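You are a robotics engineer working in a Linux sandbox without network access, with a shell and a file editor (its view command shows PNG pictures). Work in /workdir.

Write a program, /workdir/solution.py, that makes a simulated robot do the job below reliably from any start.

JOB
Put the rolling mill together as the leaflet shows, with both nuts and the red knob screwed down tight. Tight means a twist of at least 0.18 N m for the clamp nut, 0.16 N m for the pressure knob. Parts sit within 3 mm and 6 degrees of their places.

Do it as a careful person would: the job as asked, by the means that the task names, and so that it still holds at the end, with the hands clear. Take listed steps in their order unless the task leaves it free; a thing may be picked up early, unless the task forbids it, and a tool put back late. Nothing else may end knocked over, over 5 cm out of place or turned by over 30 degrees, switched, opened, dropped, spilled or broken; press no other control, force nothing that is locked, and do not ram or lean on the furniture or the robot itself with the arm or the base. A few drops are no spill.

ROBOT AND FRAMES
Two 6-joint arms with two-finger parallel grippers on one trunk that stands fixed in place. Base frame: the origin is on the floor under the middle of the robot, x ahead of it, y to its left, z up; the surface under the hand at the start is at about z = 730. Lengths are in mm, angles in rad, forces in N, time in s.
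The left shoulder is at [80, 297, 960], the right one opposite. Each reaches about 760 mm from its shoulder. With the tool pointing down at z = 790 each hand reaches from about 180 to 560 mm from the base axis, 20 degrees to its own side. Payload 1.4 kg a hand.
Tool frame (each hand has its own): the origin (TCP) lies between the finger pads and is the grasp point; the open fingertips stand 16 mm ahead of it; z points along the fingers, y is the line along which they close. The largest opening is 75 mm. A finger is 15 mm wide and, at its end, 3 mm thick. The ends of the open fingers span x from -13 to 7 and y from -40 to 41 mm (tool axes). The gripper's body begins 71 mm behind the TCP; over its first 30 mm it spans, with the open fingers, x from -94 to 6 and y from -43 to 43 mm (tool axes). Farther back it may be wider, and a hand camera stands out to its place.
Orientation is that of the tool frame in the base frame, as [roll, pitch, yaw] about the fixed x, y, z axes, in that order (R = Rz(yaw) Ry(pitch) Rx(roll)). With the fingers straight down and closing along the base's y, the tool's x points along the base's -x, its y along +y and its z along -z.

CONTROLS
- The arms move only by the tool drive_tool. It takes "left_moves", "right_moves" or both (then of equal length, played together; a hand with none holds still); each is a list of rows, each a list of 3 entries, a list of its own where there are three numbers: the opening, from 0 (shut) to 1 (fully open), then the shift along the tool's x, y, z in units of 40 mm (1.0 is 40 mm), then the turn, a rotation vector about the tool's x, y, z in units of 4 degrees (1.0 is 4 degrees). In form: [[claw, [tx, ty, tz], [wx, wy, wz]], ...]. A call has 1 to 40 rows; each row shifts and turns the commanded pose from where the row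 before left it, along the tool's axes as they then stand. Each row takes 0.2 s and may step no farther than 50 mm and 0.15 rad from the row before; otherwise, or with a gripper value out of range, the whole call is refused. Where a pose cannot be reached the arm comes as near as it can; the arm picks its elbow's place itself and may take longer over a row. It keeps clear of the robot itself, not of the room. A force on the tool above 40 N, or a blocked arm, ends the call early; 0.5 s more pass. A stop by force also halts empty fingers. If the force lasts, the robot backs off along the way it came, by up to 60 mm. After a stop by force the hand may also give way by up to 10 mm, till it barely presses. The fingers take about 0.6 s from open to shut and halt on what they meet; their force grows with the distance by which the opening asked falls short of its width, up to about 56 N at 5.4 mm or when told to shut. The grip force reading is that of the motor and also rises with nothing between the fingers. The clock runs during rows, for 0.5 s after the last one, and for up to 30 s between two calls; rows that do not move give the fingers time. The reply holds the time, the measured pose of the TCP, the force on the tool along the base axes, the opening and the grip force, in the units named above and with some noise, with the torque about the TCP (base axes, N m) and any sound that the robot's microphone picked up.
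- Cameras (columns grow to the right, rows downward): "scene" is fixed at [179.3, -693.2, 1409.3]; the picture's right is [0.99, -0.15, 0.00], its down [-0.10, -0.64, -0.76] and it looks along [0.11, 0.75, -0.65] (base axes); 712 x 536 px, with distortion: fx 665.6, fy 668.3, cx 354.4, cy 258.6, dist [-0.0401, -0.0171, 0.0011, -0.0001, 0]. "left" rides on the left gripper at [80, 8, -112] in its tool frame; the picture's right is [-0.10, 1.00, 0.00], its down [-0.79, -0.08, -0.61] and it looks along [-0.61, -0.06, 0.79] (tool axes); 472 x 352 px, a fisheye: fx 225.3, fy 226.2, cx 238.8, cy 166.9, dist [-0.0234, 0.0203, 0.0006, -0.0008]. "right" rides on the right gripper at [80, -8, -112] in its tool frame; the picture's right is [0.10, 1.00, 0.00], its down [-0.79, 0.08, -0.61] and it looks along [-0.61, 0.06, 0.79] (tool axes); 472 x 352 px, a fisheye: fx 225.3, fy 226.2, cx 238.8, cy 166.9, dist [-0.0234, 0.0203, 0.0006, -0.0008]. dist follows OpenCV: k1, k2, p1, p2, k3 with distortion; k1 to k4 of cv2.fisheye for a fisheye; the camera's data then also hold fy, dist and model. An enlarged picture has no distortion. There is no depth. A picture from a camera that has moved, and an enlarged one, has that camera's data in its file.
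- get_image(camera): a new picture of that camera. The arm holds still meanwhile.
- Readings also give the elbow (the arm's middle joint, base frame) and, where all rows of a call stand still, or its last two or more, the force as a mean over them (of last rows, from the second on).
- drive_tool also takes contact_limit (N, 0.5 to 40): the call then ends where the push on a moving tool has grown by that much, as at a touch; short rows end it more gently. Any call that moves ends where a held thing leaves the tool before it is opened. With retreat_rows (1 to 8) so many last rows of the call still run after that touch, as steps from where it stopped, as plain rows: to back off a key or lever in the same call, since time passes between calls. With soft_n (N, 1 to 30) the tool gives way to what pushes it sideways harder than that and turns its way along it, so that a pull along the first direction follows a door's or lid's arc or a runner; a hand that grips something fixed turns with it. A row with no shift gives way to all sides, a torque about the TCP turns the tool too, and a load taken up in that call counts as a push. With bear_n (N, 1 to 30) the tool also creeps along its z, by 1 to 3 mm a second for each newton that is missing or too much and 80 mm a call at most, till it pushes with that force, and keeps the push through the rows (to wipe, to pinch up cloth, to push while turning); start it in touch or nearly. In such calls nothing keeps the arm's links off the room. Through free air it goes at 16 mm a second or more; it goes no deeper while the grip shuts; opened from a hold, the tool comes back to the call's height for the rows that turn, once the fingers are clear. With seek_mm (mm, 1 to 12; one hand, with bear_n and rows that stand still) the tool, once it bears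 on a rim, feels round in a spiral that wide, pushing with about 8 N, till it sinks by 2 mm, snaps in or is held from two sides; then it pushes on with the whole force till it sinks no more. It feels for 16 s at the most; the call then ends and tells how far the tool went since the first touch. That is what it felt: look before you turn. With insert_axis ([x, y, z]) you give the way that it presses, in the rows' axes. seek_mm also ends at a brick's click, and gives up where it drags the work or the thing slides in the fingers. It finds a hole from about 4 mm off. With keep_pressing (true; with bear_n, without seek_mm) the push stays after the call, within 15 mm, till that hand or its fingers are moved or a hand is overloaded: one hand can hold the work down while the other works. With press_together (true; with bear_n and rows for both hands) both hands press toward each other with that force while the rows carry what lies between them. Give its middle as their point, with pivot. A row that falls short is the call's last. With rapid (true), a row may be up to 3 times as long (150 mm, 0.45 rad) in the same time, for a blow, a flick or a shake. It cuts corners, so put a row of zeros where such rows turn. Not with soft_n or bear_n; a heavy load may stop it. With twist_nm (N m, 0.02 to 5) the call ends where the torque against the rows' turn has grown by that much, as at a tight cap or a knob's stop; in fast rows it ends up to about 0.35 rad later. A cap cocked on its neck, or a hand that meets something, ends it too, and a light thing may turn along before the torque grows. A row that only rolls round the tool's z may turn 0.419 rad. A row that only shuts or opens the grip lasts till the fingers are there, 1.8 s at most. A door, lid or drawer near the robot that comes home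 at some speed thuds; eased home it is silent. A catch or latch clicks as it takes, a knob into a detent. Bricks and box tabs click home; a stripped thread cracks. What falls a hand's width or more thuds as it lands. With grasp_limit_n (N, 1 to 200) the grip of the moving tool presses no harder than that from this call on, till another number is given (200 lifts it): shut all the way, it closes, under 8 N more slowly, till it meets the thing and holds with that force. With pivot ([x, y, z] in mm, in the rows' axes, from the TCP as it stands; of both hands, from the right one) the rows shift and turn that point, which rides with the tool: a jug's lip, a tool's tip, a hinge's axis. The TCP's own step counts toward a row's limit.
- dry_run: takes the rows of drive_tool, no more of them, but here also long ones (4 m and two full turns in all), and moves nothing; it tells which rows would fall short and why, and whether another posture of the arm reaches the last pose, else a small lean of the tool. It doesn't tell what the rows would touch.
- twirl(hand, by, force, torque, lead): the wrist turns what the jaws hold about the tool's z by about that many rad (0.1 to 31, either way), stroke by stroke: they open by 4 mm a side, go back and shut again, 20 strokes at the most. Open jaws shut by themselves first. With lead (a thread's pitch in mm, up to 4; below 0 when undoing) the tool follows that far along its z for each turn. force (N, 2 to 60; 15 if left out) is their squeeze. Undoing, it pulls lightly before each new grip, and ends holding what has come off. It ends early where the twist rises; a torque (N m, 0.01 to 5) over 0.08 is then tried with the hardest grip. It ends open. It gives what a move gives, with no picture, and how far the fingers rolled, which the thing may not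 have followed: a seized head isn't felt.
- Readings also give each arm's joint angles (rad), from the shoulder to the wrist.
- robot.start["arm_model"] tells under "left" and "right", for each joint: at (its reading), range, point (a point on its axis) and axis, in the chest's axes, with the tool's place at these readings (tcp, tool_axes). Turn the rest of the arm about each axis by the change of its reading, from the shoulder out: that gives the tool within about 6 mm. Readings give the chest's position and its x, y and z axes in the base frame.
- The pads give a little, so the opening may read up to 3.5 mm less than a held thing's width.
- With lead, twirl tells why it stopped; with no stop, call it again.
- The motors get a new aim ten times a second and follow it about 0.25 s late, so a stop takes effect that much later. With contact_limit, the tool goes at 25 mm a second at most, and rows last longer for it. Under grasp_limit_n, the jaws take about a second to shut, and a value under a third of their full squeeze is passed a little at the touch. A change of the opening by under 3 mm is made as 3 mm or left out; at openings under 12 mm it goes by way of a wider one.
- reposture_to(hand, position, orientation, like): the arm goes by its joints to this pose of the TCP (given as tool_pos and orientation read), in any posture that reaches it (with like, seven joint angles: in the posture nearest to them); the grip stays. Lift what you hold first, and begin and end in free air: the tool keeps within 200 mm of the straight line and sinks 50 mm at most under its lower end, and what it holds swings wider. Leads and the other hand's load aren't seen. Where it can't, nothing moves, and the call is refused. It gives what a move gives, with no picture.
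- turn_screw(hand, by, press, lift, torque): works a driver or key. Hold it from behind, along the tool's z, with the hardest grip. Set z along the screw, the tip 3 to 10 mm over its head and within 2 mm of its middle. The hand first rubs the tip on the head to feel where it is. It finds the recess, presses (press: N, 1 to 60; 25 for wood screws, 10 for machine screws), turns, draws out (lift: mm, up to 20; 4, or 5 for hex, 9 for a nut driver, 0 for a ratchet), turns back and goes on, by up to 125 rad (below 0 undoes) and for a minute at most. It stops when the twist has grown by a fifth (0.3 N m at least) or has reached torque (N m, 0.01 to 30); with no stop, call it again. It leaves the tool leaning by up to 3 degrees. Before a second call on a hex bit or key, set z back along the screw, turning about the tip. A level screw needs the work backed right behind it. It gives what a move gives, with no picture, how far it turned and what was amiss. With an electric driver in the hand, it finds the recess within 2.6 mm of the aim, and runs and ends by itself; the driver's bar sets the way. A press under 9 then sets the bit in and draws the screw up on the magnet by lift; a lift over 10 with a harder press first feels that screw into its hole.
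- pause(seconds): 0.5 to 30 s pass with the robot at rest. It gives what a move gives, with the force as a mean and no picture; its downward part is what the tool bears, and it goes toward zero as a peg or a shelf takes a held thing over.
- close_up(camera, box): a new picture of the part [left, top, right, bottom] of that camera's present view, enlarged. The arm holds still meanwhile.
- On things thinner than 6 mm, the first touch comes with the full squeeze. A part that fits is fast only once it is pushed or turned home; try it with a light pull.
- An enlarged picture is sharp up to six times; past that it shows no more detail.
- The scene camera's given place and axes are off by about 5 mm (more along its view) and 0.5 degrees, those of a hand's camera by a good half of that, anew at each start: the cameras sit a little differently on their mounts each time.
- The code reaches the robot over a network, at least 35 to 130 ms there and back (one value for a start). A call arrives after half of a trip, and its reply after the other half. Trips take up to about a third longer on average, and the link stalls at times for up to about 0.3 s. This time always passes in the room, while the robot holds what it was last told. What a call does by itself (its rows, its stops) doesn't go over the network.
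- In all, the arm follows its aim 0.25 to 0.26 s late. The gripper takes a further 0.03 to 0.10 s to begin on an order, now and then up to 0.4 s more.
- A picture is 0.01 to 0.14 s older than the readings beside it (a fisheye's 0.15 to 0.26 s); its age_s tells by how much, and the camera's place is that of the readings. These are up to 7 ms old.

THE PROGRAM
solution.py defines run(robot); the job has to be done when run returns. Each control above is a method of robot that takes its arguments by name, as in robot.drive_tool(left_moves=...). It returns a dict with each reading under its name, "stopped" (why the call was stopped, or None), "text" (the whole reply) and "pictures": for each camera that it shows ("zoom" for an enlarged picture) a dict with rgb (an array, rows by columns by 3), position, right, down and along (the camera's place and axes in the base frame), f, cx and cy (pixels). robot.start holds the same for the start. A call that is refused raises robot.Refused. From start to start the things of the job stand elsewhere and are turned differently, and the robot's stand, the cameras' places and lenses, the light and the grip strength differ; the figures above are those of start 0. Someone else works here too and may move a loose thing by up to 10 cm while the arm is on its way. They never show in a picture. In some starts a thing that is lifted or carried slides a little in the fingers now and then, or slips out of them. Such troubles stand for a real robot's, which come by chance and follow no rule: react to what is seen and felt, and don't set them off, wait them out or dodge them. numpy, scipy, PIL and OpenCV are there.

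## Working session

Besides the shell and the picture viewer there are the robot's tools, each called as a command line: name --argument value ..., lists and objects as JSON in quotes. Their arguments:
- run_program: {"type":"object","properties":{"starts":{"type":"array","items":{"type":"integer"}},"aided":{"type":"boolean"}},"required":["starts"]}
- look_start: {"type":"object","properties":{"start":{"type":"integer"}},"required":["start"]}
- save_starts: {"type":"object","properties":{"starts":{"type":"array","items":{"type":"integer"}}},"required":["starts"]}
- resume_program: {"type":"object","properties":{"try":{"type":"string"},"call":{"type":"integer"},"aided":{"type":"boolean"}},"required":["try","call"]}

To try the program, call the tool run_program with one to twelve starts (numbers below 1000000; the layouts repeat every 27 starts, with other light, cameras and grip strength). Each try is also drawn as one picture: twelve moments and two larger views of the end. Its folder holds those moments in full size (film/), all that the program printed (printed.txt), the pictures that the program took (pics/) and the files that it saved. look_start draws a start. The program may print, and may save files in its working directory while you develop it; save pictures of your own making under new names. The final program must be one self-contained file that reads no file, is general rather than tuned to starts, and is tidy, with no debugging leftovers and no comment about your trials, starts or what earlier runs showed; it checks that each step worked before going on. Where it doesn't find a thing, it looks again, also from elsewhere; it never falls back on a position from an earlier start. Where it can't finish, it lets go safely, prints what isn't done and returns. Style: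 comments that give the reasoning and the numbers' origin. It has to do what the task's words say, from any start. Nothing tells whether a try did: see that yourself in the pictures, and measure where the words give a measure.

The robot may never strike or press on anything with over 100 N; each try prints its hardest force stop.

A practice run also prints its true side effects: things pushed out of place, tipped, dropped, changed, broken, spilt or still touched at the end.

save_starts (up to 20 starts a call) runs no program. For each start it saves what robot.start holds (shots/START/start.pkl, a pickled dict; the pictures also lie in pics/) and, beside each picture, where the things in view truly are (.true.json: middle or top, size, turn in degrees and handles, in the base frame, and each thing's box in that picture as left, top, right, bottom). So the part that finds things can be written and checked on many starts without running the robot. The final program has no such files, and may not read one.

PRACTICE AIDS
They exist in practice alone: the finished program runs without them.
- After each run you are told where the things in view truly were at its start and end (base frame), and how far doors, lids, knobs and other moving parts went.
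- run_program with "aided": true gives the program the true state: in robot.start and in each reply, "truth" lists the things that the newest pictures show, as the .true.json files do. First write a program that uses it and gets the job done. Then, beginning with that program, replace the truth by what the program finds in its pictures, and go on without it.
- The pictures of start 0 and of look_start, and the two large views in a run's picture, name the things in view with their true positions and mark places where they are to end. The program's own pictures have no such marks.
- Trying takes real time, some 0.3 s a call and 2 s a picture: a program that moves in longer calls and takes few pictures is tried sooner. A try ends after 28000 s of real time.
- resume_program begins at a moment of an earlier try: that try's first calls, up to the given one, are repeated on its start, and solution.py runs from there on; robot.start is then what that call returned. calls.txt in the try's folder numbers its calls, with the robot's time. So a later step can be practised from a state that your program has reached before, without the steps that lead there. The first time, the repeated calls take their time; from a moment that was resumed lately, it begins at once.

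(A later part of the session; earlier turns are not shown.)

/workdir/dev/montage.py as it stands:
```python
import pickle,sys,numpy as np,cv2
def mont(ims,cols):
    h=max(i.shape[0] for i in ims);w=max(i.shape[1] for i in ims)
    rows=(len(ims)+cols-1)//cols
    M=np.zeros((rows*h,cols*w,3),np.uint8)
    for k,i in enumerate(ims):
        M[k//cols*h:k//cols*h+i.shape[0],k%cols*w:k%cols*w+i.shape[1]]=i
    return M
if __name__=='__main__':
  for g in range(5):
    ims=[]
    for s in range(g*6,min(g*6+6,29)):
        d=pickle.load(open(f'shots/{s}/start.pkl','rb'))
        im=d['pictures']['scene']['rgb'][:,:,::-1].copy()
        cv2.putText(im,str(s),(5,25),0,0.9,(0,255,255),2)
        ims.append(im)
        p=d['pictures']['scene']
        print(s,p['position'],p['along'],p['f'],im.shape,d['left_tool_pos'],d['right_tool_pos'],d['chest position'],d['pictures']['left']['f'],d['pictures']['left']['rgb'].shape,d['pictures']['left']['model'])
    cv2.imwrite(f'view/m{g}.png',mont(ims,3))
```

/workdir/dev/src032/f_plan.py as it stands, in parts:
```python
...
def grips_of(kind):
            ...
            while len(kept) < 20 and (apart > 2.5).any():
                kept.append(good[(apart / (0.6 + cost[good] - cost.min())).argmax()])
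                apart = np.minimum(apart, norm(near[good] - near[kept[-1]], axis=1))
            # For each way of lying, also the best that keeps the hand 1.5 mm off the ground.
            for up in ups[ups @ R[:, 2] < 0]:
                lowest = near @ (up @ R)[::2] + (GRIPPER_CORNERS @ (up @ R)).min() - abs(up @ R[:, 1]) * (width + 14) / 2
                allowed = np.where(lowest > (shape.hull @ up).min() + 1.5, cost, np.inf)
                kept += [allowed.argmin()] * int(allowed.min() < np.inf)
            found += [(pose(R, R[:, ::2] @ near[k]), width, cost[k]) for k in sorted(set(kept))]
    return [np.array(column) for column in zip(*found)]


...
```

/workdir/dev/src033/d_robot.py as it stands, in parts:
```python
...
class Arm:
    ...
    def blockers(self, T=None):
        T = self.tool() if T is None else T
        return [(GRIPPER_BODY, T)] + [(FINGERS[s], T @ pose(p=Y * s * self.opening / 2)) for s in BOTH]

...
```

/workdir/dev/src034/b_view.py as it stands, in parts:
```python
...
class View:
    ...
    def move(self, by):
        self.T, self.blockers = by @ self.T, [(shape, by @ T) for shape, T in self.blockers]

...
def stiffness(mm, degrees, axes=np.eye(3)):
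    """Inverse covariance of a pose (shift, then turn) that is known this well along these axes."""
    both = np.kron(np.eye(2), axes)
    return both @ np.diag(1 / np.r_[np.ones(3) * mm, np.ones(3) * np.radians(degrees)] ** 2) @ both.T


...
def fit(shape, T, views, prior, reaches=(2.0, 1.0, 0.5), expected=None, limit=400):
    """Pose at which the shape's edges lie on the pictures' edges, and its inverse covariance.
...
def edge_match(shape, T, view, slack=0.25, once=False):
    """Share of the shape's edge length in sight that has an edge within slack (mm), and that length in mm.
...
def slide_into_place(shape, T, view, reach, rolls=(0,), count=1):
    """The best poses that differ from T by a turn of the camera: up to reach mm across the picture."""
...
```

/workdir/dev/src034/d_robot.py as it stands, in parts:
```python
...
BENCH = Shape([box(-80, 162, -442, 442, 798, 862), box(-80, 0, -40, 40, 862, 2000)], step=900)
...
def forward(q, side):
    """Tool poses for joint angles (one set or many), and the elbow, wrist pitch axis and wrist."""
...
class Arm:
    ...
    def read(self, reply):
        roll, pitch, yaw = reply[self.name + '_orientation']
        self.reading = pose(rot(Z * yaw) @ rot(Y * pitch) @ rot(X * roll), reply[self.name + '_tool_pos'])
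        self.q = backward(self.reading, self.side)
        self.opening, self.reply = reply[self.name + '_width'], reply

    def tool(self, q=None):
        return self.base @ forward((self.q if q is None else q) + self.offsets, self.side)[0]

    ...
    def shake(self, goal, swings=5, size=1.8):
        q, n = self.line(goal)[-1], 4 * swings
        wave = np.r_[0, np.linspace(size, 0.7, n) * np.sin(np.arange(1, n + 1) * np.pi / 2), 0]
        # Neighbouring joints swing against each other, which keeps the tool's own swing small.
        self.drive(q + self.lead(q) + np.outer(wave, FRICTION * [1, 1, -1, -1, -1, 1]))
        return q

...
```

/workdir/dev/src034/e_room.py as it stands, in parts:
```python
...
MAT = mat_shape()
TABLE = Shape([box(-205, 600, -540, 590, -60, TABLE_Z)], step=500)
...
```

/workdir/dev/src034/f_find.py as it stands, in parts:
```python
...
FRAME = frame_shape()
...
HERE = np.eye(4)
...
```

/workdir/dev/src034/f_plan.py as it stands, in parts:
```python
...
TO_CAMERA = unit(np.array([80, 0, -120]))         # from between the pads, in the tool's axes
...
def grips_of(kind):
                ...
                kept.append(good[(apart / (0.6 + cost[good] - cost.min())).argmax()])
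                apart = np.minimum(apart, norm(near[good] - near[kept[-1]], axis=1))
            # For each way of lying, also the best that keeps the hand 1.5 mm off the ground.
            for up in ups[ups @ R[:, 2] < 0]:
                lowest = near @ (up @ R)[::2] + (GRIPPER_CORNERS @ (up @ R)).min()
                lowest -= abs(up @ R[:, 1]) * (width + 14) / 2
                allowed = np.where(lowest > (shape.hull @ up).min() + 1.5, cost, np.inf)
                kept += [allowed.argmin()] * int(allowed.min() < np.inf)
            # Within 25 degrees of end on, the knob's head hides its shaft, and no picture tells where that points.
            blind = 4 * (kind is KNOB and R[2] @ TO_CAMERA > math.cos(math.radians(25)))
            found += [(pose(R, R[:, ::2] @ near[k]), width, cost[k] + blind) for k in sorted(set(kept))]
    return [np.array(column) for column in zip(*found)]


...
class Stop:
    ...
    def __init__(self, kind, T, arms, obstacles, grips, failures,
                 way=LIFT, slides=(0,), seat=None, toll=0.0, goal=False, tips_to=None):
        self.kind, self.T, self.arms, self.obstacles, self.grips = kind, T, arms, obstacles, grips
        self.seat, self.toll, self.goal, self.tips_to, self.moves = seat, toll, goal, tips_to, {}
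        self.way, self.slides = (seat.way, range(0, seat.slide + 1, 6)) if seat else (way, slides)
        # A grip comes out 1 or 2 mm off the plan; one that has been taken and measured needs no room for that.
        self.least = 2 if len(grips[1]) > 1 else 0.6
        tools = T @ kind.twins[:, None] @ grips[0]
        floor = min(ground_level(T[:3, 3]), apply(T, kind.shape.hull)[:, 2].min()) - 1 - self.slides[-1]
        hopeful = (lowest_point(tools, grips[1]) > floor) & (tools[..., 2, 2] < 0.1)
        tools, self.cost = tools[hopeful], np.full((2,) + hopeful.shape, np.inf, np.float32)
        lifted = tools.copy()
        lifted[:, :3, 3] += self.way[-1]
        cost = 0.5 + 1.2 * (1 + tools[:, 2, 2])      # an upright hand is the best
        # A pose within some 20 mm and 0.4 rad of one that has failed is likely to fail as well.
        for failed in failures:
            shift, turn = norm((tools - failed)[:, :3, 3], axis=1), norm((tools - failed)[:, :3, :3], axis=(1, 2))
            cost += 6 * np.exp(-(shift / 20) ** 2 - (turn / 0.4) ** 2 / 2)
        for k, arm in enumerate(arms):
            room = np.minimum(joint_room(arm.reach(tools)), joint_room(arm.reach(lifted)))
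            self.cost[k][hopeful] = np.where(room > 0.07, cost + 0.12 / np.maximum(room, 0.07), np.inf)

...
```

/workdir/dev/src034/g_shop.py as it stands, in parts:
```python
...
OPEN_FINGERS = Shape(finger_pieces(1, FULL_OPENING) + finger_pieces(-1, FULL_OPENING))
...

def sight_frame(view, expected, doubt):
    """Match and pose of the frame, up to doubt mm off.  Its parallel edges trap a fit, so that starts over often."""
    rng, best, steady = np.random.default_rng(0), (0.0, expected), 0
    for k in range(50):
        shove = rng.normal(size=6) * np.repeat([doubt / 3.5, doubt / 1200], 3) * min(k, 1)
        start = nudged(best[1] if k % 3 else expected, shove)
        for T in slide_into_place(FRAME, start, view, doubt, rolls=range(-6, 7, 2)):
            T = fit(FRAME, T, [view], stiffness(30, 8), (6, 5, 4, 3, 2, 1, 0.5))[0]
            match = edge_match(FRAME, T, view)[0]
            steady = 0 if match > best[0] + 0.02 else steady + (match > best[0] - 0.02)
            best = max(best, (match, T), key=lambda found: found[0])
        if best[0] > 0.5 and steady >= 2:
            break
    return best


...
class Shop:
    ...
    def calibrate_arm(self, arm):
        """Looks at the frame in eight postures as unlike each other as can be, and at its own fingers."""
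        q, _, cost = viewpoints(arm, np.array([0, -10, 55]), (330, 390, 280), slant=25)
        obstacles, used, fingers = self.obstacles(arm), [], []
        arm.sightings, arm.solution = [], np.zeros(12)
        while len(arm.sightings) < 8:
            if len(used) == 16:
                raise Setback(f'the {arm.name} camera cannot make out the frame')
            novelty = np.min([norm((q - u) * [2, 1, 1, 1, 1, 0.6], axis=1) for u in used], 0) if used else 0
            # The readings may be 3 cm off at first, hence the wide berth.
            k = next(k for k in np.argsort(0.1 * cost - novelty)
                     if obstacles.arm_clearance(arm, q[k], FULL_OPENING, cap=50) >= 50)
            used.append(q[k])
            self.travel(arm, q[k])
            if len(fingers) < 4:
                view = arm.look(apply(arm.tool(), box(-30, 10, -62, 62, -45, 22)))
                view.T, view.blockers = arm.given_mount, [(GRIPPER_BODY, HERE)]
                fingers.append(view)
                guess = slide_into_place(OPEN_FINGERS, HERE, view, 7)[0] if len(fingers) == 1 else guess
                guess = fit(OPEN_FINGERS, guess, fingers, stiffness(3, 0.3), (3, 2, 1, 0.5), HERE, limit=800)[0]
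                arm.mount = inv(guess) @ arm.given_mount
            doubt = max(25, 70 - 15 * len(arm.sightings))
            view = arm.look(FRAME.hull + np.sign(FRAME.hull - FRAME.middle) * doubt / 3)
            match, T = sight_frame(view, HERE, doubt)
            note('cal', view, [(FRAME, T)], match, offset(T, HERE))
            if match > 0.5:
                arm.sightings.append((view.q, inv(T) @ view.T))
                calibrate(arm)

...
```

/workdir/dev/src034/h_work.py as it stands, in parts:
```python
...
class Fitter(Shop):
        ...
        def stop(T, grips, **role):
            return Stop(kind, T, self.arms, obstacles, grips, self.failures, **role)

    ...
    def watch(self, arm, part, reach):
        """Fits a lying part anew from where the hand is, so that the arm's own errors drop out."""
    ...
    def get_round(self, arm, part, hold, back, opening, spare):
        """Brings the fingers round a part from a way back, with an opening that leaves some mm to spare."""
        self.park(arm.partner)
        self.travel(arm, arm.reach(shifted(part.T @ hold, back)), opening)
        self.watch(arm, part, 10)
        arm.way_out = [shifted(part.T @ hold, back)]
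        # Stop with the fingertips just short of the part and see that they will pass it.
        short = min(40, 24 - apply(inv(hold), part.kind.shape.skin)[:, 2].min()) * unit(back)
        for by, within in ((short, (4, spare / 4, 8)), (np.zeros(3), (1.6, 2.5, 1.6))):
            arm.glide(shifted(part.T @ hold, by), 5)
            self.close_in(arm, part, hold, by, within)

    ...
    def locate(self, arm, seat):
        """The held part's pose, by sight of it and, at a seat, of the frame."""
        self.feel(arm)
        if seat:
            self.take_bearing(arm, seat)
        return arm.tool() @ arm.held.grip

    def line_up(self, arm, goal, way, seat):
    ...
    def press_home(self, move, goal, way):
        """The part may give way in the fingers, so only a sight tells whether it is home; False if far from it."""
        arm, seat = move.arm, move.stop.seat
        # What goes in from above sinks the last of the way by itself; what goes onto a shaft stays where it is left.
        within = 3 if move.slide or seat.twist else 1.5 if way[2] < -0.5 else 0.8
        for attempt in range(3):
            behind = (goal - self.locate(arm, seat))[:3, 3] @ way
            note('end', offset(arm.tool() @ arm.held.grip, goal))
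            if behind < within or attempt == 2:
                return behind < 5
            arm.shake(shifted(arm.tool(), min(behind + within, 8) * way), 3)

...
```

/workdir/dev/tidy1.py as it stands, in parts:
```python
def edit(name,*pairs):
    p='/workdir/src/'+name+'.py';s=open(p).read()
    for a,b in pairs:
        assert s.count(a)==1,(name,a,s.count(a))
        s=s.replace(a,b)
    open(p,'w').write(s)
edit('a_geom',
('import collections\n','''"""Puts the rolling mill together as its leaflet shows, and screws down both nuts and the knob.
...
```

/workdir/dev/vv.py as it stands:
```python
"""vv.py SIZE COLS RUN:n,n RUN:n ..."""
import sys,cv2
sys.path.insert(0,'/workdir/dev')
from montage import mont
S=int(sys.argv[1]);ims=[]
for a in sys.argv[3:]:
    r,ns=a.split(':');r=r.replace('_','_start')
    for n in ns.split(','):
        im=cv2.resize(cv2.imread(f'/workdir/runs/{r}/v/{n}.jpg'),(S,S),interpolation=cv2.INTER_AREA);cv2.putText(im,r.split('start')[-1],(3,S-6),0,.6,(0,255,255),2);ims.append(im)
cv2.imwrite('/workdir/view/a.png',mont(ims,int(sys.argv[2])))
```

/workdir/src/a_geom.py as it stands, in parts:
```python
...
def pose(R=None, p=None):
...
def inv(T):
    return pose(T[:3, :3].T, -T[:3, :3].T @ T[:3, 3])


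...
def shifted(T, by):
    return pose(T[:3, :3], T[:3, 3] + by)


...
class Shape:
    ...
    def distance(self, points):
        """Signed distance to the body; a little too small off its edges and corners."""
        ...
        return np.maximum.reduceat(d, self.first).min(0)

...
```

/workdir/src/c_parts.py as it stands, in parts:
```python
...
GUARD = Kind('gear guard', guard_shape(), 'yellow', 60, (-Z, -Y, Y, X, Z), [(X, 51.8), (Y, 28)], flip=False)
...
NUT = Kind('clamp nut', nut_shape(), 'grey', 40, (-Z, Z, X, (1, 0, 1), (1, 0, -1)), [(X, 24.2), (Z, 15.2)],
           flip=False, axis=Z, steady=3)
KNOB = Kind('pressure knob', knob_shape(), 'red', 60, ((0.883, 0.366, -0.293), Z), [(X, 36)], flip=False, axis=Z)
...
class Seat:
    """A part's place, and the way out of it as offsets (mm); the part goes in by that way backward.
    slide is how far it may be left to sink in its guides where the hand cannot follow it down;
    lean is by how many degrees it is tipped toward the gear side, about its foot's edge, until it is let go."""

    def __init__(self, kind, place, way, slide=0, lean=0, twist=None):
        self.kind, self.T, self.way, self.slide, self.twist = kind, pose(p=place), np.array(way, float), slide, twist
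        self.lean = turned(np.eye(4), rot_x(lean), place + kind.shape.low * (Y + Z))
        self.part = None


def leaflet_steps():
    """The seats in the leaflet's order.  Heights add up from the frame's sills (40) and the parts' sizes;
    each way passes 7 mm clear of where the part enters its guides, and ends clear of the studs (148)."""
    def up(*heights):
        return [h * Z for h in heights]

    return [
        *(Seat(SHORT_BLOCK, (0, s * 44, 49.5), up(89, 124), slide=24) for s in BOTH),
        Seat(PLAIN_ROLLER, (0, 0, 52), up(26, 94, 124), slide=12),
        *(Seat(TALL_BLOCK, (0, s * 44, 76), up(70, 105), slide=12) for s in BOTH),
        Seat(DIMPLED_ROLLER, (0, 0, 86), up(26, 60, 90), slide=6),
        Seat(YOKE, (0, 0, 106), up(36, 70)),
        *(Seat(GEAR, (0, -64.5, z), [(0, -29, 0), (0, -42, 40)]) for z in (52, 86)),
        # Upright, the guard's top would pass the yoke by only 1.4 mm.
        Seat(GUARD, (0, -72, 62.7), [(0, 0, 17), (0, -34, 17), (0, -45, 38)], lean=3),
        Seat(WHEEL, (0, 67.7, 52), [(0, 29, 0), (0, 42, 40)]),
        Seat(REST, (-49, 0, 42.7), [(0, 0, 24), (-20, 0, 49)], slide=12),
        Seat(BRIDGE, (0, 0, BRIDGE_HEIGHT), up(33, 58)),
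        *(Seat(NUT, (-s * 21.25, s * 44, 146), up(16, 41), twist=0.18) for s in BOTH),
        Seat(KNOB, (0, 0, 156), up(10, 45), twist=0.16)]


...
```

```bash
cd /workdir && cat src/f_find.py
```

```text
# ----------------------------------------------------------------------------------------------
# Finding parts: edges that nothing known accounts for mark the places worth trying, every way of
# lying is tried there, and the poses that account for the most edge length win.
# ----------------------------------------------------------------------------------------------

FRAME = frame_shape()
# From above the bridge plate hides nearly all of the frame, but the studs hold it to within half a mm.
BRIDGED_FRAME = Shape(FRAME.pieces + [piece + BRIDGE_HEIGHT * Z for piece in BRIDGE.shape.pieces],
                      FRAME.lines + [(loop + BRIDGE_HEIGHT * Z, up) for loop, up in BRIDGE.shape.lines], step=2.5)
HERE = np.eye(4)
FIXTURES = Shape(MAT.pieces + FRAME.pieces, MAT.lines + FRAME.lines, step=4)
# The share of a wrongly placed outline that finds some edge all the same.
CHANCE = 0.35
# A guess gains 1 for each mm of edge that it explains, and this for each square mm of its colour.
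AREA_WORTH = 0.1
# It is plain if some view shows it whole and its edges fit far better than by chance.
Guess = collections.namedtuple('Guess', 'kind T match gain plain')


def ground_level(point):
    return 0.0 if (point[:2] > MAT.low[:2]).all() and (point[:2] < MAT.high[:2]).all() else TABLE_Z


def grounded(shape, T):
    """A pose that was seen to float or sink by a few mm, put on the mat or the table."""
    lowest = apply(T, shape.hull)[:, 2].min()
    return shifted(T, ((0 if lowest > TABLE_Z / 2 else TABLE_Z) - lowest) * Z) if lowest < 4 else T


def register(view):
    """Corrects a view's pose, good to about 3 mm as it comes, by the mat and the frame where it shows them."""
    if edge_match(FIXTURES, HERE, view)[1] > 300:
        T = slide_into_place(FIXTURES, HERE, view, 7, rolls=(-1, 0, 1))[0]
        T = fit(FIXTURES, T, [view], stiffness(3, 0.5), (3, 1.5), expected=HERE, limit=800)[0]
        if edge_match(FIXTURES, T, view)[0] > 0.4:
            view.move(inv(T))


def silhouette(view, pieces, T=HERE, grow=0):
    mask = np.zeros(view.size[::-1], np.uint8)
    for piece in pieces:
        points = apply(T, piece)
        points = points[(points - view.T[:3, 3]) @ view.T[:3, 2] > 5]
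        if len(points):
            cv2.fillConvexPoly(mask, cv2.convexHull((8 * view.project(points)).round().astype(np.int32)), 1, shift=3)
    return grown(mask, grow)


def grown(mask, pixels):
    disc = cv2.getStructuringElement(cv2.MORPH_ELLIPSE, (2 * round(abs(pixels)) + 1,) * 2)
    return (cv2.dilate if pixels > 0 else cv2.erode)(mask.astype(np.uint8), disc) > 0


def weigh_pixels(view, known):
    """Maps, one for each colour of part, from 1 (such a part is here) to -1 (none is), 0 where it cannot be told.

    Bare ground is a wide smooth stretch with the tint of the table or the mat.  Tints are logs of
    red over green and green over blue; the limits come from pictures of the parts and the ground."""
    x, y, _ = np.moveaxis(view.on_level(np.stack(np.meshgrid(*map(np.arange, view.size)), -1), TABLE_Z), -1, 0)
    scale = view.scale(view.on_level(view.size / 2, 0))
    usable = (x > TABLE.low[0] + 8) & (x < 400) & (y > TABLE.low[1] + 8) & (y < TABLE.high[1] - 40)
    for shape, T in view.blockers + known:
        usable &= ~silhouette(view, shape.pieces, T, 2 + scale)
    red, green, blue = np.moveaxis(np.log(cv2.GaussianBlur(view.rgb.astype(np.float32), (0, 0), 1.2) + 8), -1, 0)
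    on_mat, frame = silhouette(view, MAT.pieces[:1]), silhouette(view, FRAME.pieces, grow=2 * scale)
    tones = np.array([red - green, green - blue, green])
    as_table = tones - on_mat * np.float32([0.16, 0.05, -0.6])[:, None, None]
    plain = usable & ~frame & (abs(as_table[0] - 0.1) < 0.15) & (abs(as_table[1] - 0.17) < 0.15)
    usual = np.median(as_table[:, plain], 1) if plain.sum() > 2000 else np.array([0.1, 0.17, 5.1])
    warm, yellow, bright = tones - usual[:, None, None]
    tinted = dict(red=warm > 0.5, yellow=(yellow > 0.28) & (warm <= 0.5), green=(warm < -0.17) & (yellow > warm + 0.08))
    cloth = grown((yellow < -0.3) & (warm < -0.1), 1.5 * scale)
    unlike = as_table - usual[:, None, None]
    odd = (np.hypot(unlike[0], 0.7 * unlike[1]) > 0.11) & (on_mat | (red < math.log(250)))
    odd |= (unlike[1] < -0.05) & (unlike[2] < -0.35)         # shadows are dark as well, but no bluer than the ground
    smooth = (np.sqrt(cv2.blur(sum(g * g for g in view.slopes).mean(2), (3, 3))) < 0.016) & ~odd
    _, labels, stats, _ = cv2.connectedComponentsWithStats(smooth.astype(np.uint8), connectivity=4)
    ground = grown(smooth & (stats[labels, cv2.CC_STAT_AREA] > (42 * scale) ** 2), 2) & ~odd
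    ground |= cloth | frame & tinted['green']
    # Shadows, steel that mirrors the ground, and whatever is seen at the nests or the mat's rim are doubtful.
    rim = grown(on_mat, 3 * scale) & ~grown(on_mat, -3 * scale)
    nests = silhouette(view, MAT.pieces[1:] + [MAT.lines[0][0]], grow=2 * scale)
    tinted['yellow'] &= ~nests | (yellow > 0.45)
    grey = np.where(nests | rim | frame, 0.1, np.where(odd & (unlike[0] < 0), 1, 0.4))
    # Brass shines white in places, and most of the knob is steel.
    shares = dict(grey=1, dark=np.where(bright < -0.68, 1.4, 0.6), red=1, yellow=0.3, green=0)
    view.evidence = dict(usable=usable, head=tinted['red'] & usable)
    for colour, share in shares.items():
        chance = grey * share
        for other, mask in tinted.items():
            chance = np.where(mask, 1 if other == colour else -0.3 if other == 'yellow' else -1, chance)
        view.evidence[colour] = np.where(ground, -1, chance) * usable
    view.evidence = {name: image.astype(np.float32) for name, image in view.evidence.items()}


def look_up(view, image, points):
    pixel = view.project(points).astype(np.float32)
    return cv2.remap(image, pixel, None, cv2.INTER_NEAREST)


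def likely_places(views, colour):
    """Places on the table, at least 15 mm apart, where the views show something of a colour."""
    grid = np.stack(np.meshgrid(np.arange(-200, 400, 4.0), np.arange(-540, 560, 4.0), [10], indexing='ij'), -1)[:, :, 0]
    total = count = 0
    for view in views:
        shown = view.evidence['head' if colour == 'red' else colour]
        blurred = cv2.GaussianBlur(np.maximum(shown, 0), (0, 0), 5 * view.scale(view.on_level(view.size / 2, 0)))
        total, count = total + look_up(view, blurred, grid), count + look_up(view, view.evidence['usable'], grid)
    density, places = total / np.maximum(count, 1), []
    while density.max() > (0.24 if colour == 'grey' else 0.35):
        places.append(grid[np.unravel_index(density.argmax(), density.shape)])
        density[norm(grid - places[-1], axis=2) < 15] = 0
    return places


def best_lies(kind, place, view, reach, lies=None, count=3):
    """Tries every way of lying within reach (mm) of a place: the best poses, each with its gain."""
    eye, scale = view.T[:3, 3], view.scale(place)
    cell = max(2, round(1.6 * scale))
    n = math.ceil(reach * scale / cell)
    pad = n + math.ceil(2 * kind.shape.radius * scale / cell) + 2
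    corner = np.round(view.project(place) / cell).astype(int) - pad
    areas = view.evidence[kind.colour][::cell, ::cell]
    whole = np.concatenate([direction_maps(view, cell)[:, :len(areas), :areas.shape[1]] - CHANCE - 0.1, areas[None]])
    maps = np.zeros((len(whole), 2 * pad + 1, 2 * pad + 1), np.float32)
    (u0, v0), (u1, v1) = np.maximum(corner, 0), np.minimum(corner + 2 * pad + 1, areas.shape[::-1])
    maps[:, v0 - corner[1]:v1 - corner[1], u0 - corner[0]:u1 - corner[0]] = whole[:, v0:v1, u0:u1]
    windows = np.lib.stride_tricks.sliding_window_view(maps, (2 * n + 1, 2 * n + 1), (1, 2))
    results = []
    for lie in kind.lies if lies is None else lies:
        T = shifted(lie, [*(place - lie[:3, :3] @ kind.shape.middle)[:2], ground_level(place)])
        points, length, area = kind.shape.sketch(unit(eye - T[:3, 3]) @ T[:3, :3])
        pixel, ahead, inner = np.split(view.project(apply(T, points)), 3)
        way = ahead - pixel
        k = np.round(np.arctan2(way[:, 0], -way[:, 1]) * DIRECTIONS / np.pi).astype(int) % DIRECTIONS
        u, v = np.clip(np.round(np.array([pixel, inner]) / cell).astype(int) - corner - n, 0, 2 * (pad - n)).T
        gain = length * windows[k, v[:, 0], u[:, 0]].mean(0) + area * AREA_WORTH * windows[-1, v[:, 1], u[:, 1]].mean(0)
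        i, j = np.unravel_index(gain.argmax(), gain.shape)
        results.append((gain[i, j], T, (np.array([j, i]) - n) * cell))
    best = []
    for gain, T, step in sorted(results, key=lambda r: -r[0])[:count]:
        centre = apply(T, kind.shape.middle)
        best.append((gain, shifted(T, view.on_level(view.project(centre) + step, centre[2]) - centre)))
    return best


def coverage(view, shape, T):
    """Share of a shape that a view shows."""
    return view.shows(apply(T, shape.skin[::len(shape.skin) // 30])).mean()


def as_seen(shape, T, view):
    """A pose as it shows in a view whose own pose may be a few mm off."""
    return fit(shape, (slide_into_place(shape, T, view, 4) or [T])[0], [view], stiffness(2, 1), (1.5, 1), limit=120)[0]


def right_way_round(kind, T, views, trust=0.0):
    """The guard has the same outline end for end.  Which end is open is told by the mm of edge that are
    found, less those that are missed; the pose given has a start of trust mm."""
    if kind is not GUARD:
        return T
    poses = [T, T @ pose(rot_y(180))]
    seen = np.array([[edge_match(kind.shape, as_seen(kind.shape, U, view), view, 0.4, once=True) for view in views]
                     for U in poses])
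    return poses[np.argmax(((2 * seen[..., 0] - 1) * seen[..., 1]).sum(1) + [trust, 0])]


def judge(kind, T, views):
    """How well a pose explains the views."""
    rows = []
    for view in views:
        own = as_seen(kind.shape, T, view)
        match, length = edge_match(kind.shape, own, view, 0.6)
        area = view.evidence[kind.colour][silhouette(view, kind.shape.pieces, own)].sum() / view.scale(T[:3, 3]) ** 2
        gain = (match - CHANCE) * length + area * AREA_WORTH
        rows.append((match, length + 1e-6, gain, coverage(view, kind.shape, own)))
    match, length, gain, shown = np.array(rows).T
    match = np.average(match, weights=length)
    plain = shown.max() > 0.85 and match > telling_match(kind) + 0.12
    return Guess(kind, T, match, gain.sum() / np.maximum(shown, 0.5).sum(), plain)


def search(views, kinds, known, wanted=lambda place: True, believed=()):
    """Poses of loose parts of these kinds (each listed as often as it may occur) among known things."""
    for view in views:
        weigh_pixels(view, known)
    places = {colour: list(filter(wanted, likely_places(views, colour))) for colour in {kind.colour for kind in kinds}}
    guesses = [judge(part.kind, merge(part.kind, part.T, views), views) for part in believed]
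    for kind in dict.fromkeys(kinds):
        reach, tried, rough, taken = 10 + 0.4 * kind.shape.radius, [], [], []
        for place in places[kind.colour]:
            if all(norm(place - other) > 0.8 * reach for other in tried):
                tried.append(place)
                ring = lathe([(kind.shape.radius, 10)], at=place, sides=12)
                ranked = sorted(views, key=lambda v: norm(v.project(place) - v.size / 2) / 2000 - v.shows(ring).mean())
                for view in ranked[:2]:
                    if view.shows(place[None])[0]:
                        rough += [(*found, view) for found in best_lies(kind, place, view, reach)]
        for gain, T, source in sorted(rough, key=lambda r: -r[0]):
            if len(taken) == min(8, 2 * len(views)) + 6 * kinds.count(kind) or gain < -20:
                break
            if all(max(np.divide(kind.gap(T, other), (6, 25))) > 1 for other in taken):
                taken.append(T)
                shares = np.array([coverage(view, kind.shape, T) for view in views])
                good = [views[k] for k in np.argsort(-shares)[:3] if shares[k] >= 0.6 * shares.max()]
                T = fit(kind.shape, T, [source], stiffness([8, 8, 3], 12), (3, 2, 1.2), limit=120)[0]
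                both = fit(kind.shape, T, good, stiffness(8, 15), (4, 3, 2), limit=120)[0]
                guesses.append(max((judge(kind, U, good) for U in (T, both)), key=lambda guess: guess.gain))
    # Steel may mirror the ground so well that its edges alone have to tell.
    return winners([guess for guess in guesses if guess.match > 0.4 and guess.gain > 25 or guess.plain], kinds)


def telling_match(kind):
    """The smaller a part, the better its outline fits by chance: up to 0.6 for a nut, where a true one gets 0.75."""
    return 0.42 + 3.2 / kind.shape.radius


def winners(guesses, kinds):
    """The best guesses that neither overlap nor outnumber the parts that there are."""
    found, ranked = [], sorted(guesses, key=lambda guess: -guess.gain)
    # What is seen plainly comes first, so that it does not lose its name to something that is half out of sight.
    plain = [guess for k, guess in enumerate(ranked)
             if guess.plain and all(overlap(guess, other) < 0.45 for other in ranked[:k])]
    for guess in plain + ranked:
        spare = kinds.count(guess.kind) > sum(other.kind is guess.kind for other in found)
        if spare and all(overlap(guess, other) < 0.45 for other in found):
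            found.append(guess)
    return found


def merge(kind, T, views):
    """Fits each view by itself and averages them, allowing 1.2 mm and 0.4 degrees for the view's own pose."""
    for reaches in ((3, 2, 1), (1.5, 0.7)):
        total, pull = 0, 0
        for view in views:
            own = (slide_into_place(kind.shape, T, view, 5) or [T])[0]
            own, information = fit(kind.shape, own, [view], stiffness(6, 10), reaches, limit=250)
            information = np.linalg.inv(np.linalg.inv(information) + np.linalg.inv(stiffness(1.2, 0.4)))
            total, pull = total + information, pull + information @ offset(own, T)
        T = nudged(T, np.linalg.solve(total, pull))
    return T


def refine(guess, views):
    """A part may lean on the mat's rim or on a nest: tries leaning poses near a guess, and keeps the best."""
    kind, centre = guess.kind, apply(guess.T, guess.kind.shape.middle)
    leans = [rot_z(way) @ rot_x(lean) @ rot_z(turn - way) @ guess.T[:3, :3]
             for lean in (12, 25) for way in range(0, 360, 45) for turn in (-8, 0, 8)]
    tries = [T for view in views for _, T in best_lies(kind, centre, view, 9, [kind.resting(R) for R in leans], 2)]
    best = max((judge(kind, merge(kind, T, views), views) for T in [guess.T] + tries), key=lambda guess: guess.gain)
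    return best._replace(T=right_way_round(kind, best.T, views))


def overlap(a, b):
    """How much of the smaller of two parts the other covers from above.  Unlike colours are not mixed up."""
    if {a.kind.colour, b.kind.colour} == {'yellow', 'green'}:
        return 0.0
    outlines = [cv2.convexHull(apply(p.T, p.kind.shape.hull)[:, :2].astype(np.float32)) for p in (a, b)]
    return cv2.intersectConvexConvex(*outlines)[0] / min(map(cv2.contourArea, outlines))


def follow_up(view, shape, T, prior, reach, tries=()):
    """Fits a shape that is within reach (mm) of where it is expected: its pose, match and edge length in sight."""
    starts = [T, *tries] + [U for start in (T, *tries) for U in slide_into_place(shape, start, view, reach, count=2)]
    fits = [fit(shape, U, [view], prior, (2.5, 1.5, 0.8), expected=T, limit=150)[0] for U in starts]
    fits = [U for k, U in enumerate(fits) if all(max(gap(U, other)) > 0.3 for other in fits[:k])]
    match, length = np.array([edge_match(shape, U, view, 0.4, once=True) for U in fits]).T
    gain = (match - CHANCE) * length / (length.max() + 1) - [0.004 * offset(U, T) @ prior @ offset(U, T) for U in fits]
    best = fits[gain.argmax()]
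    best = fit(shape, best, [view], prior, (0.8, 0.5), expected=T, limit=600)[0]
    return best, *edge_match(shape, best, view, 0.4)


def find_leaflet(views):
    """The card stands behind the mat: bare table just outside its foot and sides, none just inside."""
    up = np.array([0.5, 0, 0.866])
    inside = np.array([6 * up + y * Y for y in np.linspace(-200, 200, 30)]
                      + [h * up + s * 205 * Y for h in range(10, 80, 10) for s in BOTH])
    outside = np.where(abs(inside[:, 1:2]) > 202, inside * [0, 1.07, 0] - 5 * X, inside * Y - 7 * X)
    feet = np.array([(x, y, TABLE_Z) for x in range(170, 350, 4) for y in range(-120, 120, 4)])
    for view in views:
        weigh_pixels(view, [])
    best = (-np.inf, None)
    for yaw in range(-24, 25, 2):
        score = 0
        for view in views:
            bare = np.where(view.evidence['green'] == -1, 1, -view.evidence['usable']).astype(np.float32)
            for sign, points in ((-1, inside), (1, outside)):
                score = score + sign * look_up(view, bare, feet[:, None] + points @ rot_z(yaw).T).sum(1)
        best = max(best, (score.max(), pose(rot_z(yaw), feet[score.argmax()])), key=lambda b: b[0])
    return fit(LEAFLET, best[1], views, stiffness([4, 4, 0.1], [0.01, 0.01, 1]), (4, 2))[0]
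```

```bash
cd /workdir && cat dev/fing.py; grep -n "BENCH" src/*.py dev/mock.py; sed -n '/^class Arm/,/def drive/p' src/d_robot.py
```

```text
exec(open('/workdir/dev/lib.py').read())
def finger_views(run):
    G=[]
    for f in sorted(glob.glob(f'/workdir/runs/{run}/pics/*_zoom.json'),key=lambda f:int(f.split('/')[-1].split('_')[0]))[:28]:
        d=json.load(open(f));G.append((f,d))
    G=[a for a,b in zip(G,G[1:]) if norm(np.subtract(a[1]['position'],b[1]['position']))<8]
    A=pickle.load(open(f'/workdir/runs/{run}/state0.pkl','rb'))['arms']
    for a,g in zip(A,[G[:4],G[4:8]]):
        V=[View({**d,'rgb':cv2.imread(f[:-4]+'png')[:,:,::-1].copy()},a['given_mount']) for f,d in g]
        for v in V: v.blockers=[(GRIPPER_BODY,HERE)]
        yield a,V
if __name__=='__main__':
    ims=[]
    for d in sorted(glob.glob('runs/03[234]_start*')):
        for a,V in finger_views(d[5:]):
            rec=a['given_mount']@inv(a['mount']);R=[]
            for depth in (-6,-3,0,3,6):
                g=slide_into_place(OPEN_FINGERS,pose(p=depth*TO_CAMERA),V[0],7)[0]
                for _ in range(2): g=fit(OPEN_FINGERS,g,V,stiffness(3,0.3),(2,1,0.5),HERE,limit=800)[0]
                R.append((np.mean([edge_match(OPEN_FINGERS,g,v)[0] for v in V]),g))
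            m,g=max(R,key=lambda r:r[0])
            print(d[14:],a['name'][0],'rec %.2f %.1f |'%(np.mean([edge_match(OPEN_FINGERS,rec,v)[0] for v in V]),rec[:3,3]@TO_CAMERA),' '.join('%.2f:%.1f'%(m,g[:3,3]@TO_CAMERA) for m,g in R))
            if (d[14:],a['name'][0]) in(('131','r'),('104','l')):
                V[1].rgb=np.clip(V[1].rgb*1.7,0,255).astype(np.uint8);ims+=[draw(V[1],[(OPEN_FINGERS,T)],k=660/V[1].size[0]) for T in(rec,g)]
    out(ims,2)
src/d_robot.py:20:BENCH = Shape([box(-80, 162, -442, 442, 798, 862), box(-80, 0, -40, 40, 862, 2000)], step=900)
src/d_robot.py:156:        return (np.minimum(cdist(centres, spine).min(1) - 65, BENCH.distance(centres) - 8) - radii).min()
src/g_shop.py:104:        things += [(BENCH, arm.base), *extra]
src/g_shop.py:151:        blockers = [thing for thing in self.things([part]) if thing[0] not in (TABLE, MAT)] + [(BENCH, arm.base)]
src/h_work.py:154:        view.blockers += [(FRAME, HERE), (BENCH, arm.base)]
src/h_work.py:202:        view.blockers.append((BENCH, arm.base))
class Arm:
    """One arm with its camera.  Poses are in the mill's frame, joint angles are as the motors read them."""

    def __init__(self, robot, name):
        self.robot, self.name, self.side = robot, name, 1 if name == 'left' else -1
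        self.read(robot.start)
        self.aim, self.aim_known = self.reading, True       # rows build on the commanded pose
        self.lens = robot.start['pictures'][name]
        self.given_mount = inv(self.reading) @ camera_pose(self.lens)
        self.base, self.offsets, self.mount = np.eye(4), np.zeros(6), self.given_mount
        self.asked_opening, self.sag = FULL_OPENING, EMPTY_SAG
        self.held, self.way_out, self.partner = None, [], None

    def read(self, reply):
        roll, pitch, yaw = reply[self.name + '_orientation']
        self.reading = pose(rot(Z * yaw) @ rot(Y * pitch) @ rot(X * roll), reply[self.name + '_tool_pos'])
        self.q = backward(self.reading, self.side)
        self.opening, self.reply = reply[self.name + '_width'], reply

    def tool(self, q=None):
        return self.base @ forward((self.q if q is None else q) + self.offsets, self.side)[0]

    def reach(self, T):
        return backward(inv(self.base) @ T, self.side) - self.offsets

    def link_balls(self, q):
        """Centres and radii of balls that cover the upper arm, the forearm and the wrist."""
        elbow, pitch, wrist = forward(q + self.offsets, self.side)[1]
        shoulder = np.array([60, 300 * self.side, 960])
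        back = unit((wrist - shoulder) * [1, 1, 0])
        back -= (back @ (pitch - wrist)) * (pitch - wrist) / WRIST_LINK ** 2
        centres = np.vstack([np.linspace(shoulder, elbow, 5)[1:], np.linspace(elbow, pitch, 7)[1:],
                             wrist + np.outer([0, 45], unit(back))])
        return apply(self.base, centres), np.array([50, 50, 50, 65, 60, 50, 45, 45, 45, 48, 40, 38])

    def own_clearance(self, q, opening):
        """Gap between the hand and what the robot keeps it out of, as dry_run shows it: the bench, and 65 mm round
        the arm's foot and upper arm.  The robot reckons with a stouter gripper body than the true one, and with
        the command, which leads by some mm."""
        (T, joints), (centres, radii) = forward(q, self.side), gripper_balls(opening)
        centres, radii = apply(T, np.vstack([centres, (-88, 0, -87), (0, 0, -87)])), np.r_[radii, 22, 22]
        shoulder = np.array([60, 300 * self.side, 960])
        spine = [*np.linspace(shoulder - 100 * Z, shoulder, 4), *np.linspace(shoulder, joints[0], 8)]
        return (np.minimum(cdist(centres, spine).min(1) - 65, BENCH.distance(centres) - 8) - radii).min()

    # -- moving

    def drive(self, commands, **options):
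```

```bash
cd /workdir && cat > /tmp/e1.py <<'EOF'
exec(open('/workdir/dev/tidy1.py').read().split("edit('a_geom'")[0])
edit('g_shop',
('''def sight_frame(view, expected, doubt):''',
'''def sight_fingers(views):
    """Where a hand's camera sees its open fingers.  Their long edges trap a fit that starts at a wrong distance."""
    starts = [T for depth in range(-9, 10, 3)
              for T in slide_into_place(OPEN_FINGERS, pose(p=depth * TO_CAMERA), views[0], 7)]
    fits = [fit(OPEN_FINGERS, T, views, stiffness(3, 0.3), (2, 1, 0.5) * 2, HERE, limit=800)[0] for T in starts]
    return max(fits, key=lambda T: sum(edge_match(OPEN_FINGERS, T, view)[0] for view in views))


def sight_frame(view, expected, doubt):'''),
('''                guess = slide_into_place(OPEN_FINGERS, HERE, view, 7)[0] if len(fingers) == 1 else guess
                guess = fit(OPEN_FINGERS, guess, fingers, stiffness(3, 0.3), (3, 2, 1, 0.5), HERE, limit=800)[0]
                arm.mount = inv(guess) @ arm.given_mount
''','''                arm.mount = inv(sight_fingers(fingers)) @ arm.given_mount
'''),
("things += [(BENCH, arm.base), *extra]","things += [arm.bench(), *extra]"),
("not in (TABLE, MAT)] + [(BENCH, arm.base)]","not in (TABLE, MAT)] + [arm.bench()]"))
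edit('h_work',
("view.blockers += [(FRAME, HERE), (BENCH, arm.base)]","view.blockers += [(FRAME, HERE), arm.bench()]"),
("view.blockers.append((BENCH, arm.base))","view.blockers.append(arm.bench())"))
edit('d_robot',
('''    def link_balls(self, q):''',
'''    def bench(self):
        """The robot's bench and its pose.  Calibrating shifts the base by as much as the joints' offsets shift
        the hand in the middle of its range; the bench has no share in that."""
        q = np.array([0, 0.2, 1.6, 1.34, 0, 0])
        shift = (forward(q + self.offsets, self.side)[0] - forward(q, self.side)[0])[:3, 3]
        return BENCH, self.base @ pose(p=shift)

    def link_balls(self, q):'''))
edit('f_plan',
('''            # Within 25 degrees of end on, the knob's head hides its shaft, and no picture tells where that points.
            blind = 4 * (kind is KNOB and R[2] @ TO_CAMERA > math.cos(math.radians(25)))
            found += [(pose(R, R[:, ::2] @ near[k]), width, cost[k] + blind) for k in sorted(set(kept))]
''','''            found += [(pose(R, R[:, ::2] @ near[k]), width, cost[k]) for k in sorted(set(kept))]
'''),
('''        # A pose within some 20 mm''',
'''        if seat:
            camera = np.degrees(np.arcsin(np.clip(tools[:, 2, :3] @ TO_CAMERA, -1, 1)))
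            cost += 0.6 * abs(camera - np.clip(camera, *seat.sight))
        # A pose within some 20 mm'''))
edit('c_parts',
('''about its foot's edge, until it is let go."""

    def __init__(self, kind, place, way, slide=0, lean=0, twist=None):''',
'''about its foot's edge, until it is let go;
    sight is from how many degrees above the level the hand's camera has to look to line it up well."""

    def __init__(self, kind, place, way, slide=0, lean=0, sight=(-90, 90), twist=None):'''),
('''        self.part = None


def leaflet''','''        self.sight, self.part = sight, None


def leaflet'''),
("(0, -64.5, z)","(0, -65, z)"),
("(0, 67.7, 52)","(0, 68, 52)"),
('''        # Upright, the guard's top would pass the yoke by only 1.4 mm.
''','''        # Upright, the guard's top would pass the yoke by only 1.4 mm.  Its seat's length only shows from above.
'''),
("(0, -45, 38)], lean=3)","(0, -45, 38)], lean=3, sight=(25, 90))"),
("up(16, 41), twist=0.18)","up(16, 41), sight=(-8, 90), twist=0.18)"),
('''        Seat(KNOB, (0, 0, 156), up(10, 45), twist=0.16)]''',
'''        # From higher up, the knob's head hides its shaft and the hole.
        Seat(KNOB, (0, 0, 156), up(10, 45), sight=(-5, 35), twist=0.16)]'''))
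EOF
python /tmp/e1.py; grep -n "def slide_into_place" -A28 src/b_view.py; cat dev/elev.py | head -40
```

```text
184:def slide_into_place(shape, T, view, reach, rolls=(0,), count=1):
185-    """The best poses that differ from T by a turn of the camera: up to reach mm across the picture."""
186-    scale = view.scale(T[:3, 3])
187-    cell = max(2, round(reach * scale / 25))
188-    n = math.ceil(reach * scale / cell)
189-    maps = direction_maps(view, cell)
190-    eye, results = view.T[:3, 3], []
191-    for roll in rolls:
192-        rolled = turned(T, rot(unit(T[:3, 3] - eye) * math.radians(roll)), eye)
193-        _, outline, pixel, normal, length = view.edges(shape, rolled, 250)
194-        if len(pixel) > 4:
195-            score = sweep(maps, pixel / cell, normal, length * np.where(outline, 1, 0.6), n)
196-            tops = np.argwhere(score == cv2.dilate(score, np.ones((3, 3))))
197-            results += [(score[i, j], rolled, np.array([j - n, i - n]) * cell) for i, j in tops]
198-    results.sort(key=lambda r: -r[0])
199-    middle = view.project(T[:3, 3])
200-    return [turned(R, swing(view.ray(middle), view.ray(middle + d)), eye) for _, R, d in results[:count]]
201-
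202-
203-DIRECTIONS = 12
204-
205-
206-def direction_maps(view, cell):
207-    """For each of 12 edge directions, how surely such an edge is near; one value per cell of pixels."""
208-    if cell in view.maps:
209-        return view.maps[cell]
210-    weight, angle = view.crests
211-    shrink = np.array([[1 / cell, 0, 0], [0, 1 / cell, 0]])
212-    size = tuple(int(n / cell) + 1 for n in view.size)
exec(open('/workdir/dev/lib.py').read())
import re
seats=leaflet_steps();rows=collections.defaultdict(list)
for d in sorted(glob.glob('runs/03[2-9]_start*') if len(sys.argv)<2 else glob.glob(f'runs/{sys.argv[1]}_start*')):
    cur=None;step=0
    for l in open(d+'/log.txt'):
        w=l.split()
        if len(w)<2: continue
        if w[1]=='STEP': step=int(w[2]);cur=None
        if w[1]=='route': cur=dict(el=None,j=0,s=0,n=0,last=None)
        if cur is None: continue
        if w[1]=='bearing': cur['last']=int(w[2][1:])
        if w[1]=='lined' and cur['last']:
            cur['n']+=1
            if cur['el'] is None:
                T=pickle.load(open(f"{d}/v/{cur['last']}.pkl",'rb'))['T'];v=unit(T[:3,3]-seats[step].T[:3,3]-seats[step].way[-2])
                cur['el']=math.degrees(math.asin(v[2]));cur['az']=math.degrees(math.atan2(v[1],v[0]));cur['run']=d.split('start')[1];rows[seats[step].kind.name+(str(step) if step in(7,8) else '')].append(cur)
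        if w[1]=='jam': cur['j']+=1
        if w[1]=='SETBACK' and 'does not sit' in l: cur['s']+=1
for k,R in rows.items():
    print(k,' '.join(f"{r['el']:.0f}"+(f"(az{r['az']:.0f} j{r['j']} s{r['s']} {r['run']})" if r['j'] or r['s'] else '') for r in sorted(R,key=lambda r:r['el'])))
```

```bash
cd /workdir && OMP_NUM_THREADS=1 python dev/elev.py 2>&1 | grep -i "knob\|guard" | head -60
```

```text
gear guard -11 -8 -1(az-86 j6 s0 127) 1(az-87 j6 s0 89) 1(az-87 j6 s0 89) 1(az-84 j6 s0 127) 2(az-86 j2 s0 51) 2(az-87 j1 s0 97) 4(az-84 j4 s0 129) 20 21 30 33 49 53(az85 j5 s0 89) 57(az86 j1 s0 69) 57 58(az82 j1 s0 90) 59 59 60 61 62(az84 j1 s0 30) 66(az80 j3 s0 87) 76 77 78
pressure knob -30(az-176 j0 s1 127) -27 -27 -26(az-84 j0 s1 129) -13 -13 2 3 3 5 15 16 16 16 16 17 17 18 31 44 47 53 56 67(az-69 j0 s1 133) 82(az-15 j6 s0 38) 84 86(az116 j6 s0 38)
```

```bash
cd /workdir && for d in runs/03[234]_start*; do echo -n "${d#runs/} "; awk '$2=="STEP"{s=$3} s==15 && $2=="end"{printf "%s ", $5} s==15 && $2=="SETBACK"{printf "S "} s==15 && $2=="jam"{printf "J "}' <(sed 's/\[ */[/; s/[][]//g' $d/log.txt); echo -n " | guard: "; awk '$2=="STEP"{s=$3} s==9 && $2=="end"{printf "%s ", $5} s==9 && $2=="SETBACK"{printf "S "} s==9 && $2=="jam"{printf "J "}' <(sed 's/\[ */[/; s/[][]//g' $d/log.txt) | cut -c1-110; echo; done | grep .
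```

```text
032_start30 -1.6  | guard: J -0.4 
032_start31 -1.2  | guard: 1.3 
032_start38 J J J J J J S J J J J J J S 2.1  | guard: 1.1 
032_start51 0.7  | guard: J J 0.4 
032_start53 0.7  | guard: S 0.8 
032_start68 S S -2.8  | guard: -0. 
032_start69 0.6  | guard: S J -0.7 
032_start76 -0.2  | guard: S 0.1 
033_start104  | guard: 
033_start86 2.7  | guard: 1.7 -0.2 
033_start87 -0.3  | guard: J J J 2.8 2.7 2.7 
033_start89 0.1  | guard: J J J J J 2.4 6.3 5.7 J S J J J J J 8.3 7.5 8.5 J S J J J J J 3.7 -1. 
033_start90 -0.2  | guard: J 1.6 -0.4 
033_start91 -0.3  | guard: 0.1 
033_start97 -0.3  | guard: J 2. -0. 
033_start98 -0.5  | guard: -0.7 
034_start108 -3.1  | guard: 2.7 0.8 
034_start110 2.5  | guard: 0.4 
034_start121 1.4  | guard: -0.2 
034_start127 2.2 S S S S S S S S S S S S  | guard: J J J J J J S J J J J J J S -1.4 
034_start128 1.6  | guard: 2.5 1.6 0.4 
034_start129 2.9 S 2.9  | guard: J 3.1 7.7 7.4 J J J 1.1 
034_start131 2.3  | guard: 2.9 -0.3 
034_start133 3.2 3.2 2.7 S 2.6  | guard: S 0.7 
```

```bash
cd /workdir && cat > /tmp/e2.py <<'EOF'
exec(open('/workdir/dev/tidy1.py').read().split("edit('a_geom'")[0])
edit('h_work',
('''        arm, seat = move.arm, move.stop.seat
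        # What goes in from above''','''        arm, seat = move.arm, move.stop.seat
        if seat.kind is GUARD:                      # a sight from the hand takes its pocket's rim for its foot
            arm.shake(shifted(arm.tool(), 4 * way), 3)
            return True
        # What goes in from above'''),
("within = 3 if move.slide or seat.twist else","within = 3 if move.slide or seat.kind is NUT else"),
('''                return behind < 5
''','''                # A knob that stands on the plate, beside its hole, is less than 3 mm short.
                return behind < (2 if seat.kind is KNOB else 5)
'''),
('''        self.watch(arm, part, 10)
''','''        self.watch(arm, part, 25 if self.failures else 10)
'''))
EOF
python /tmp/e2.py; cat dev/lib.py; grep -n "INSPECTED" runs/034_start127/log.txt | tail -30 | cut -c1-150 | head -12; python dev/vv.py 480 4 034_127:539,540,541,542,543,544,545,546
```

```text
import sys,pickle,time,glob,json
sys.path.insert(0,'/workdir/dev')
import base as B
from montage import mont
for _f in sorted(glob.glob('/workdir/src/*.py')): exec(compile(open(_f).read(),_f,'exec'))
np.set_printoptions(precision=2,suppress=True,linewidth=170)
def draw(view,items,k=1,col=(255,0,255),blockers=False):
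    im=cv2.resize(view.rgb[:,:,::-1],None,fx=k,fy=k,interpolation=cv2.INTER_CUBIC)
    keep=view.blockers
    if not blockers: view.blockers=[]
    for it in items:
        px=view.edges(it[0],it[1],3000)[2]
        for (u,v) in (px+.5)*k-.5: cv2.circle(im,(int(u*16),int(v*16)),8,it[2] if len(it)>2 else col,-1,cv2.LINE_AA,4)
    view.blockers=keep
    return im
def label(im,t): cv2.putText(im,str(t),(3,14),0,.5,(0,255,255),1);return im
def out(ims,cols,name='a'): cv2.imwrite(f'/workdir/view/{name}.png',mont(ims,cols))
def unpack(d):
    v=View(dict(rgb=cv2.imdecode(d['png'],1),f=d['f'],cx=d['centre'][0],cy=d['centre'][1]),d['T'])
    v.blockers=list(zip([GRIPPER_BODY,FINGERS[-1],FINGERS[1]],d['blockers']));v.arm=d['arm'];return v
def survey(s,run='01[45]'):
    S=pickle.load(open(glob.glob(f'/workdir/runs/{run}_start{s}/survey.pkl')[-1],'rb'));return [unpack(d) for d in S['views']]
KN={k.name:k for k in KIT}
SH={k.name:k.shape for k in KIT};SH.update({'FRAME':FRAME,'body':GRIPPER_BODY,'f-1':FINGERS[-1],'f1':FINGERS[1],'LEAFLET':LEAFLET,'FIXTURES':FIXTURES})
def vload(run,n):
    d=pickle.load(open(f'/workdir/runs/{run}/v/{n}.pkl','rb'))
    v=View(dict(rgb=cv2.imdecode(d['png'],1),f=d['f'],cx=d['centre'][0],cy=d['centre'][1]),d['T'])
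    v.blockers=[(SH[n],T) for n,T in d['blockers'] if n in SH];return v,d['items']
def inspections(run):
    L=open(f'/workdir/runs/{run}/log.txt').read().split('\n');ns=[]
    for l in L:
        w=l.split()
        if len(w)>2 and w[1]=='inspect': ns.append(int(w[2][1:]))
        elif len(w)>2 and w[1]=='found':
            spot=np.array(l.split('[')[1].split(']')[0].split(),float);r=float(l.split(']')[1].split()[0]);yield ns,spot,r;ns=[]
```

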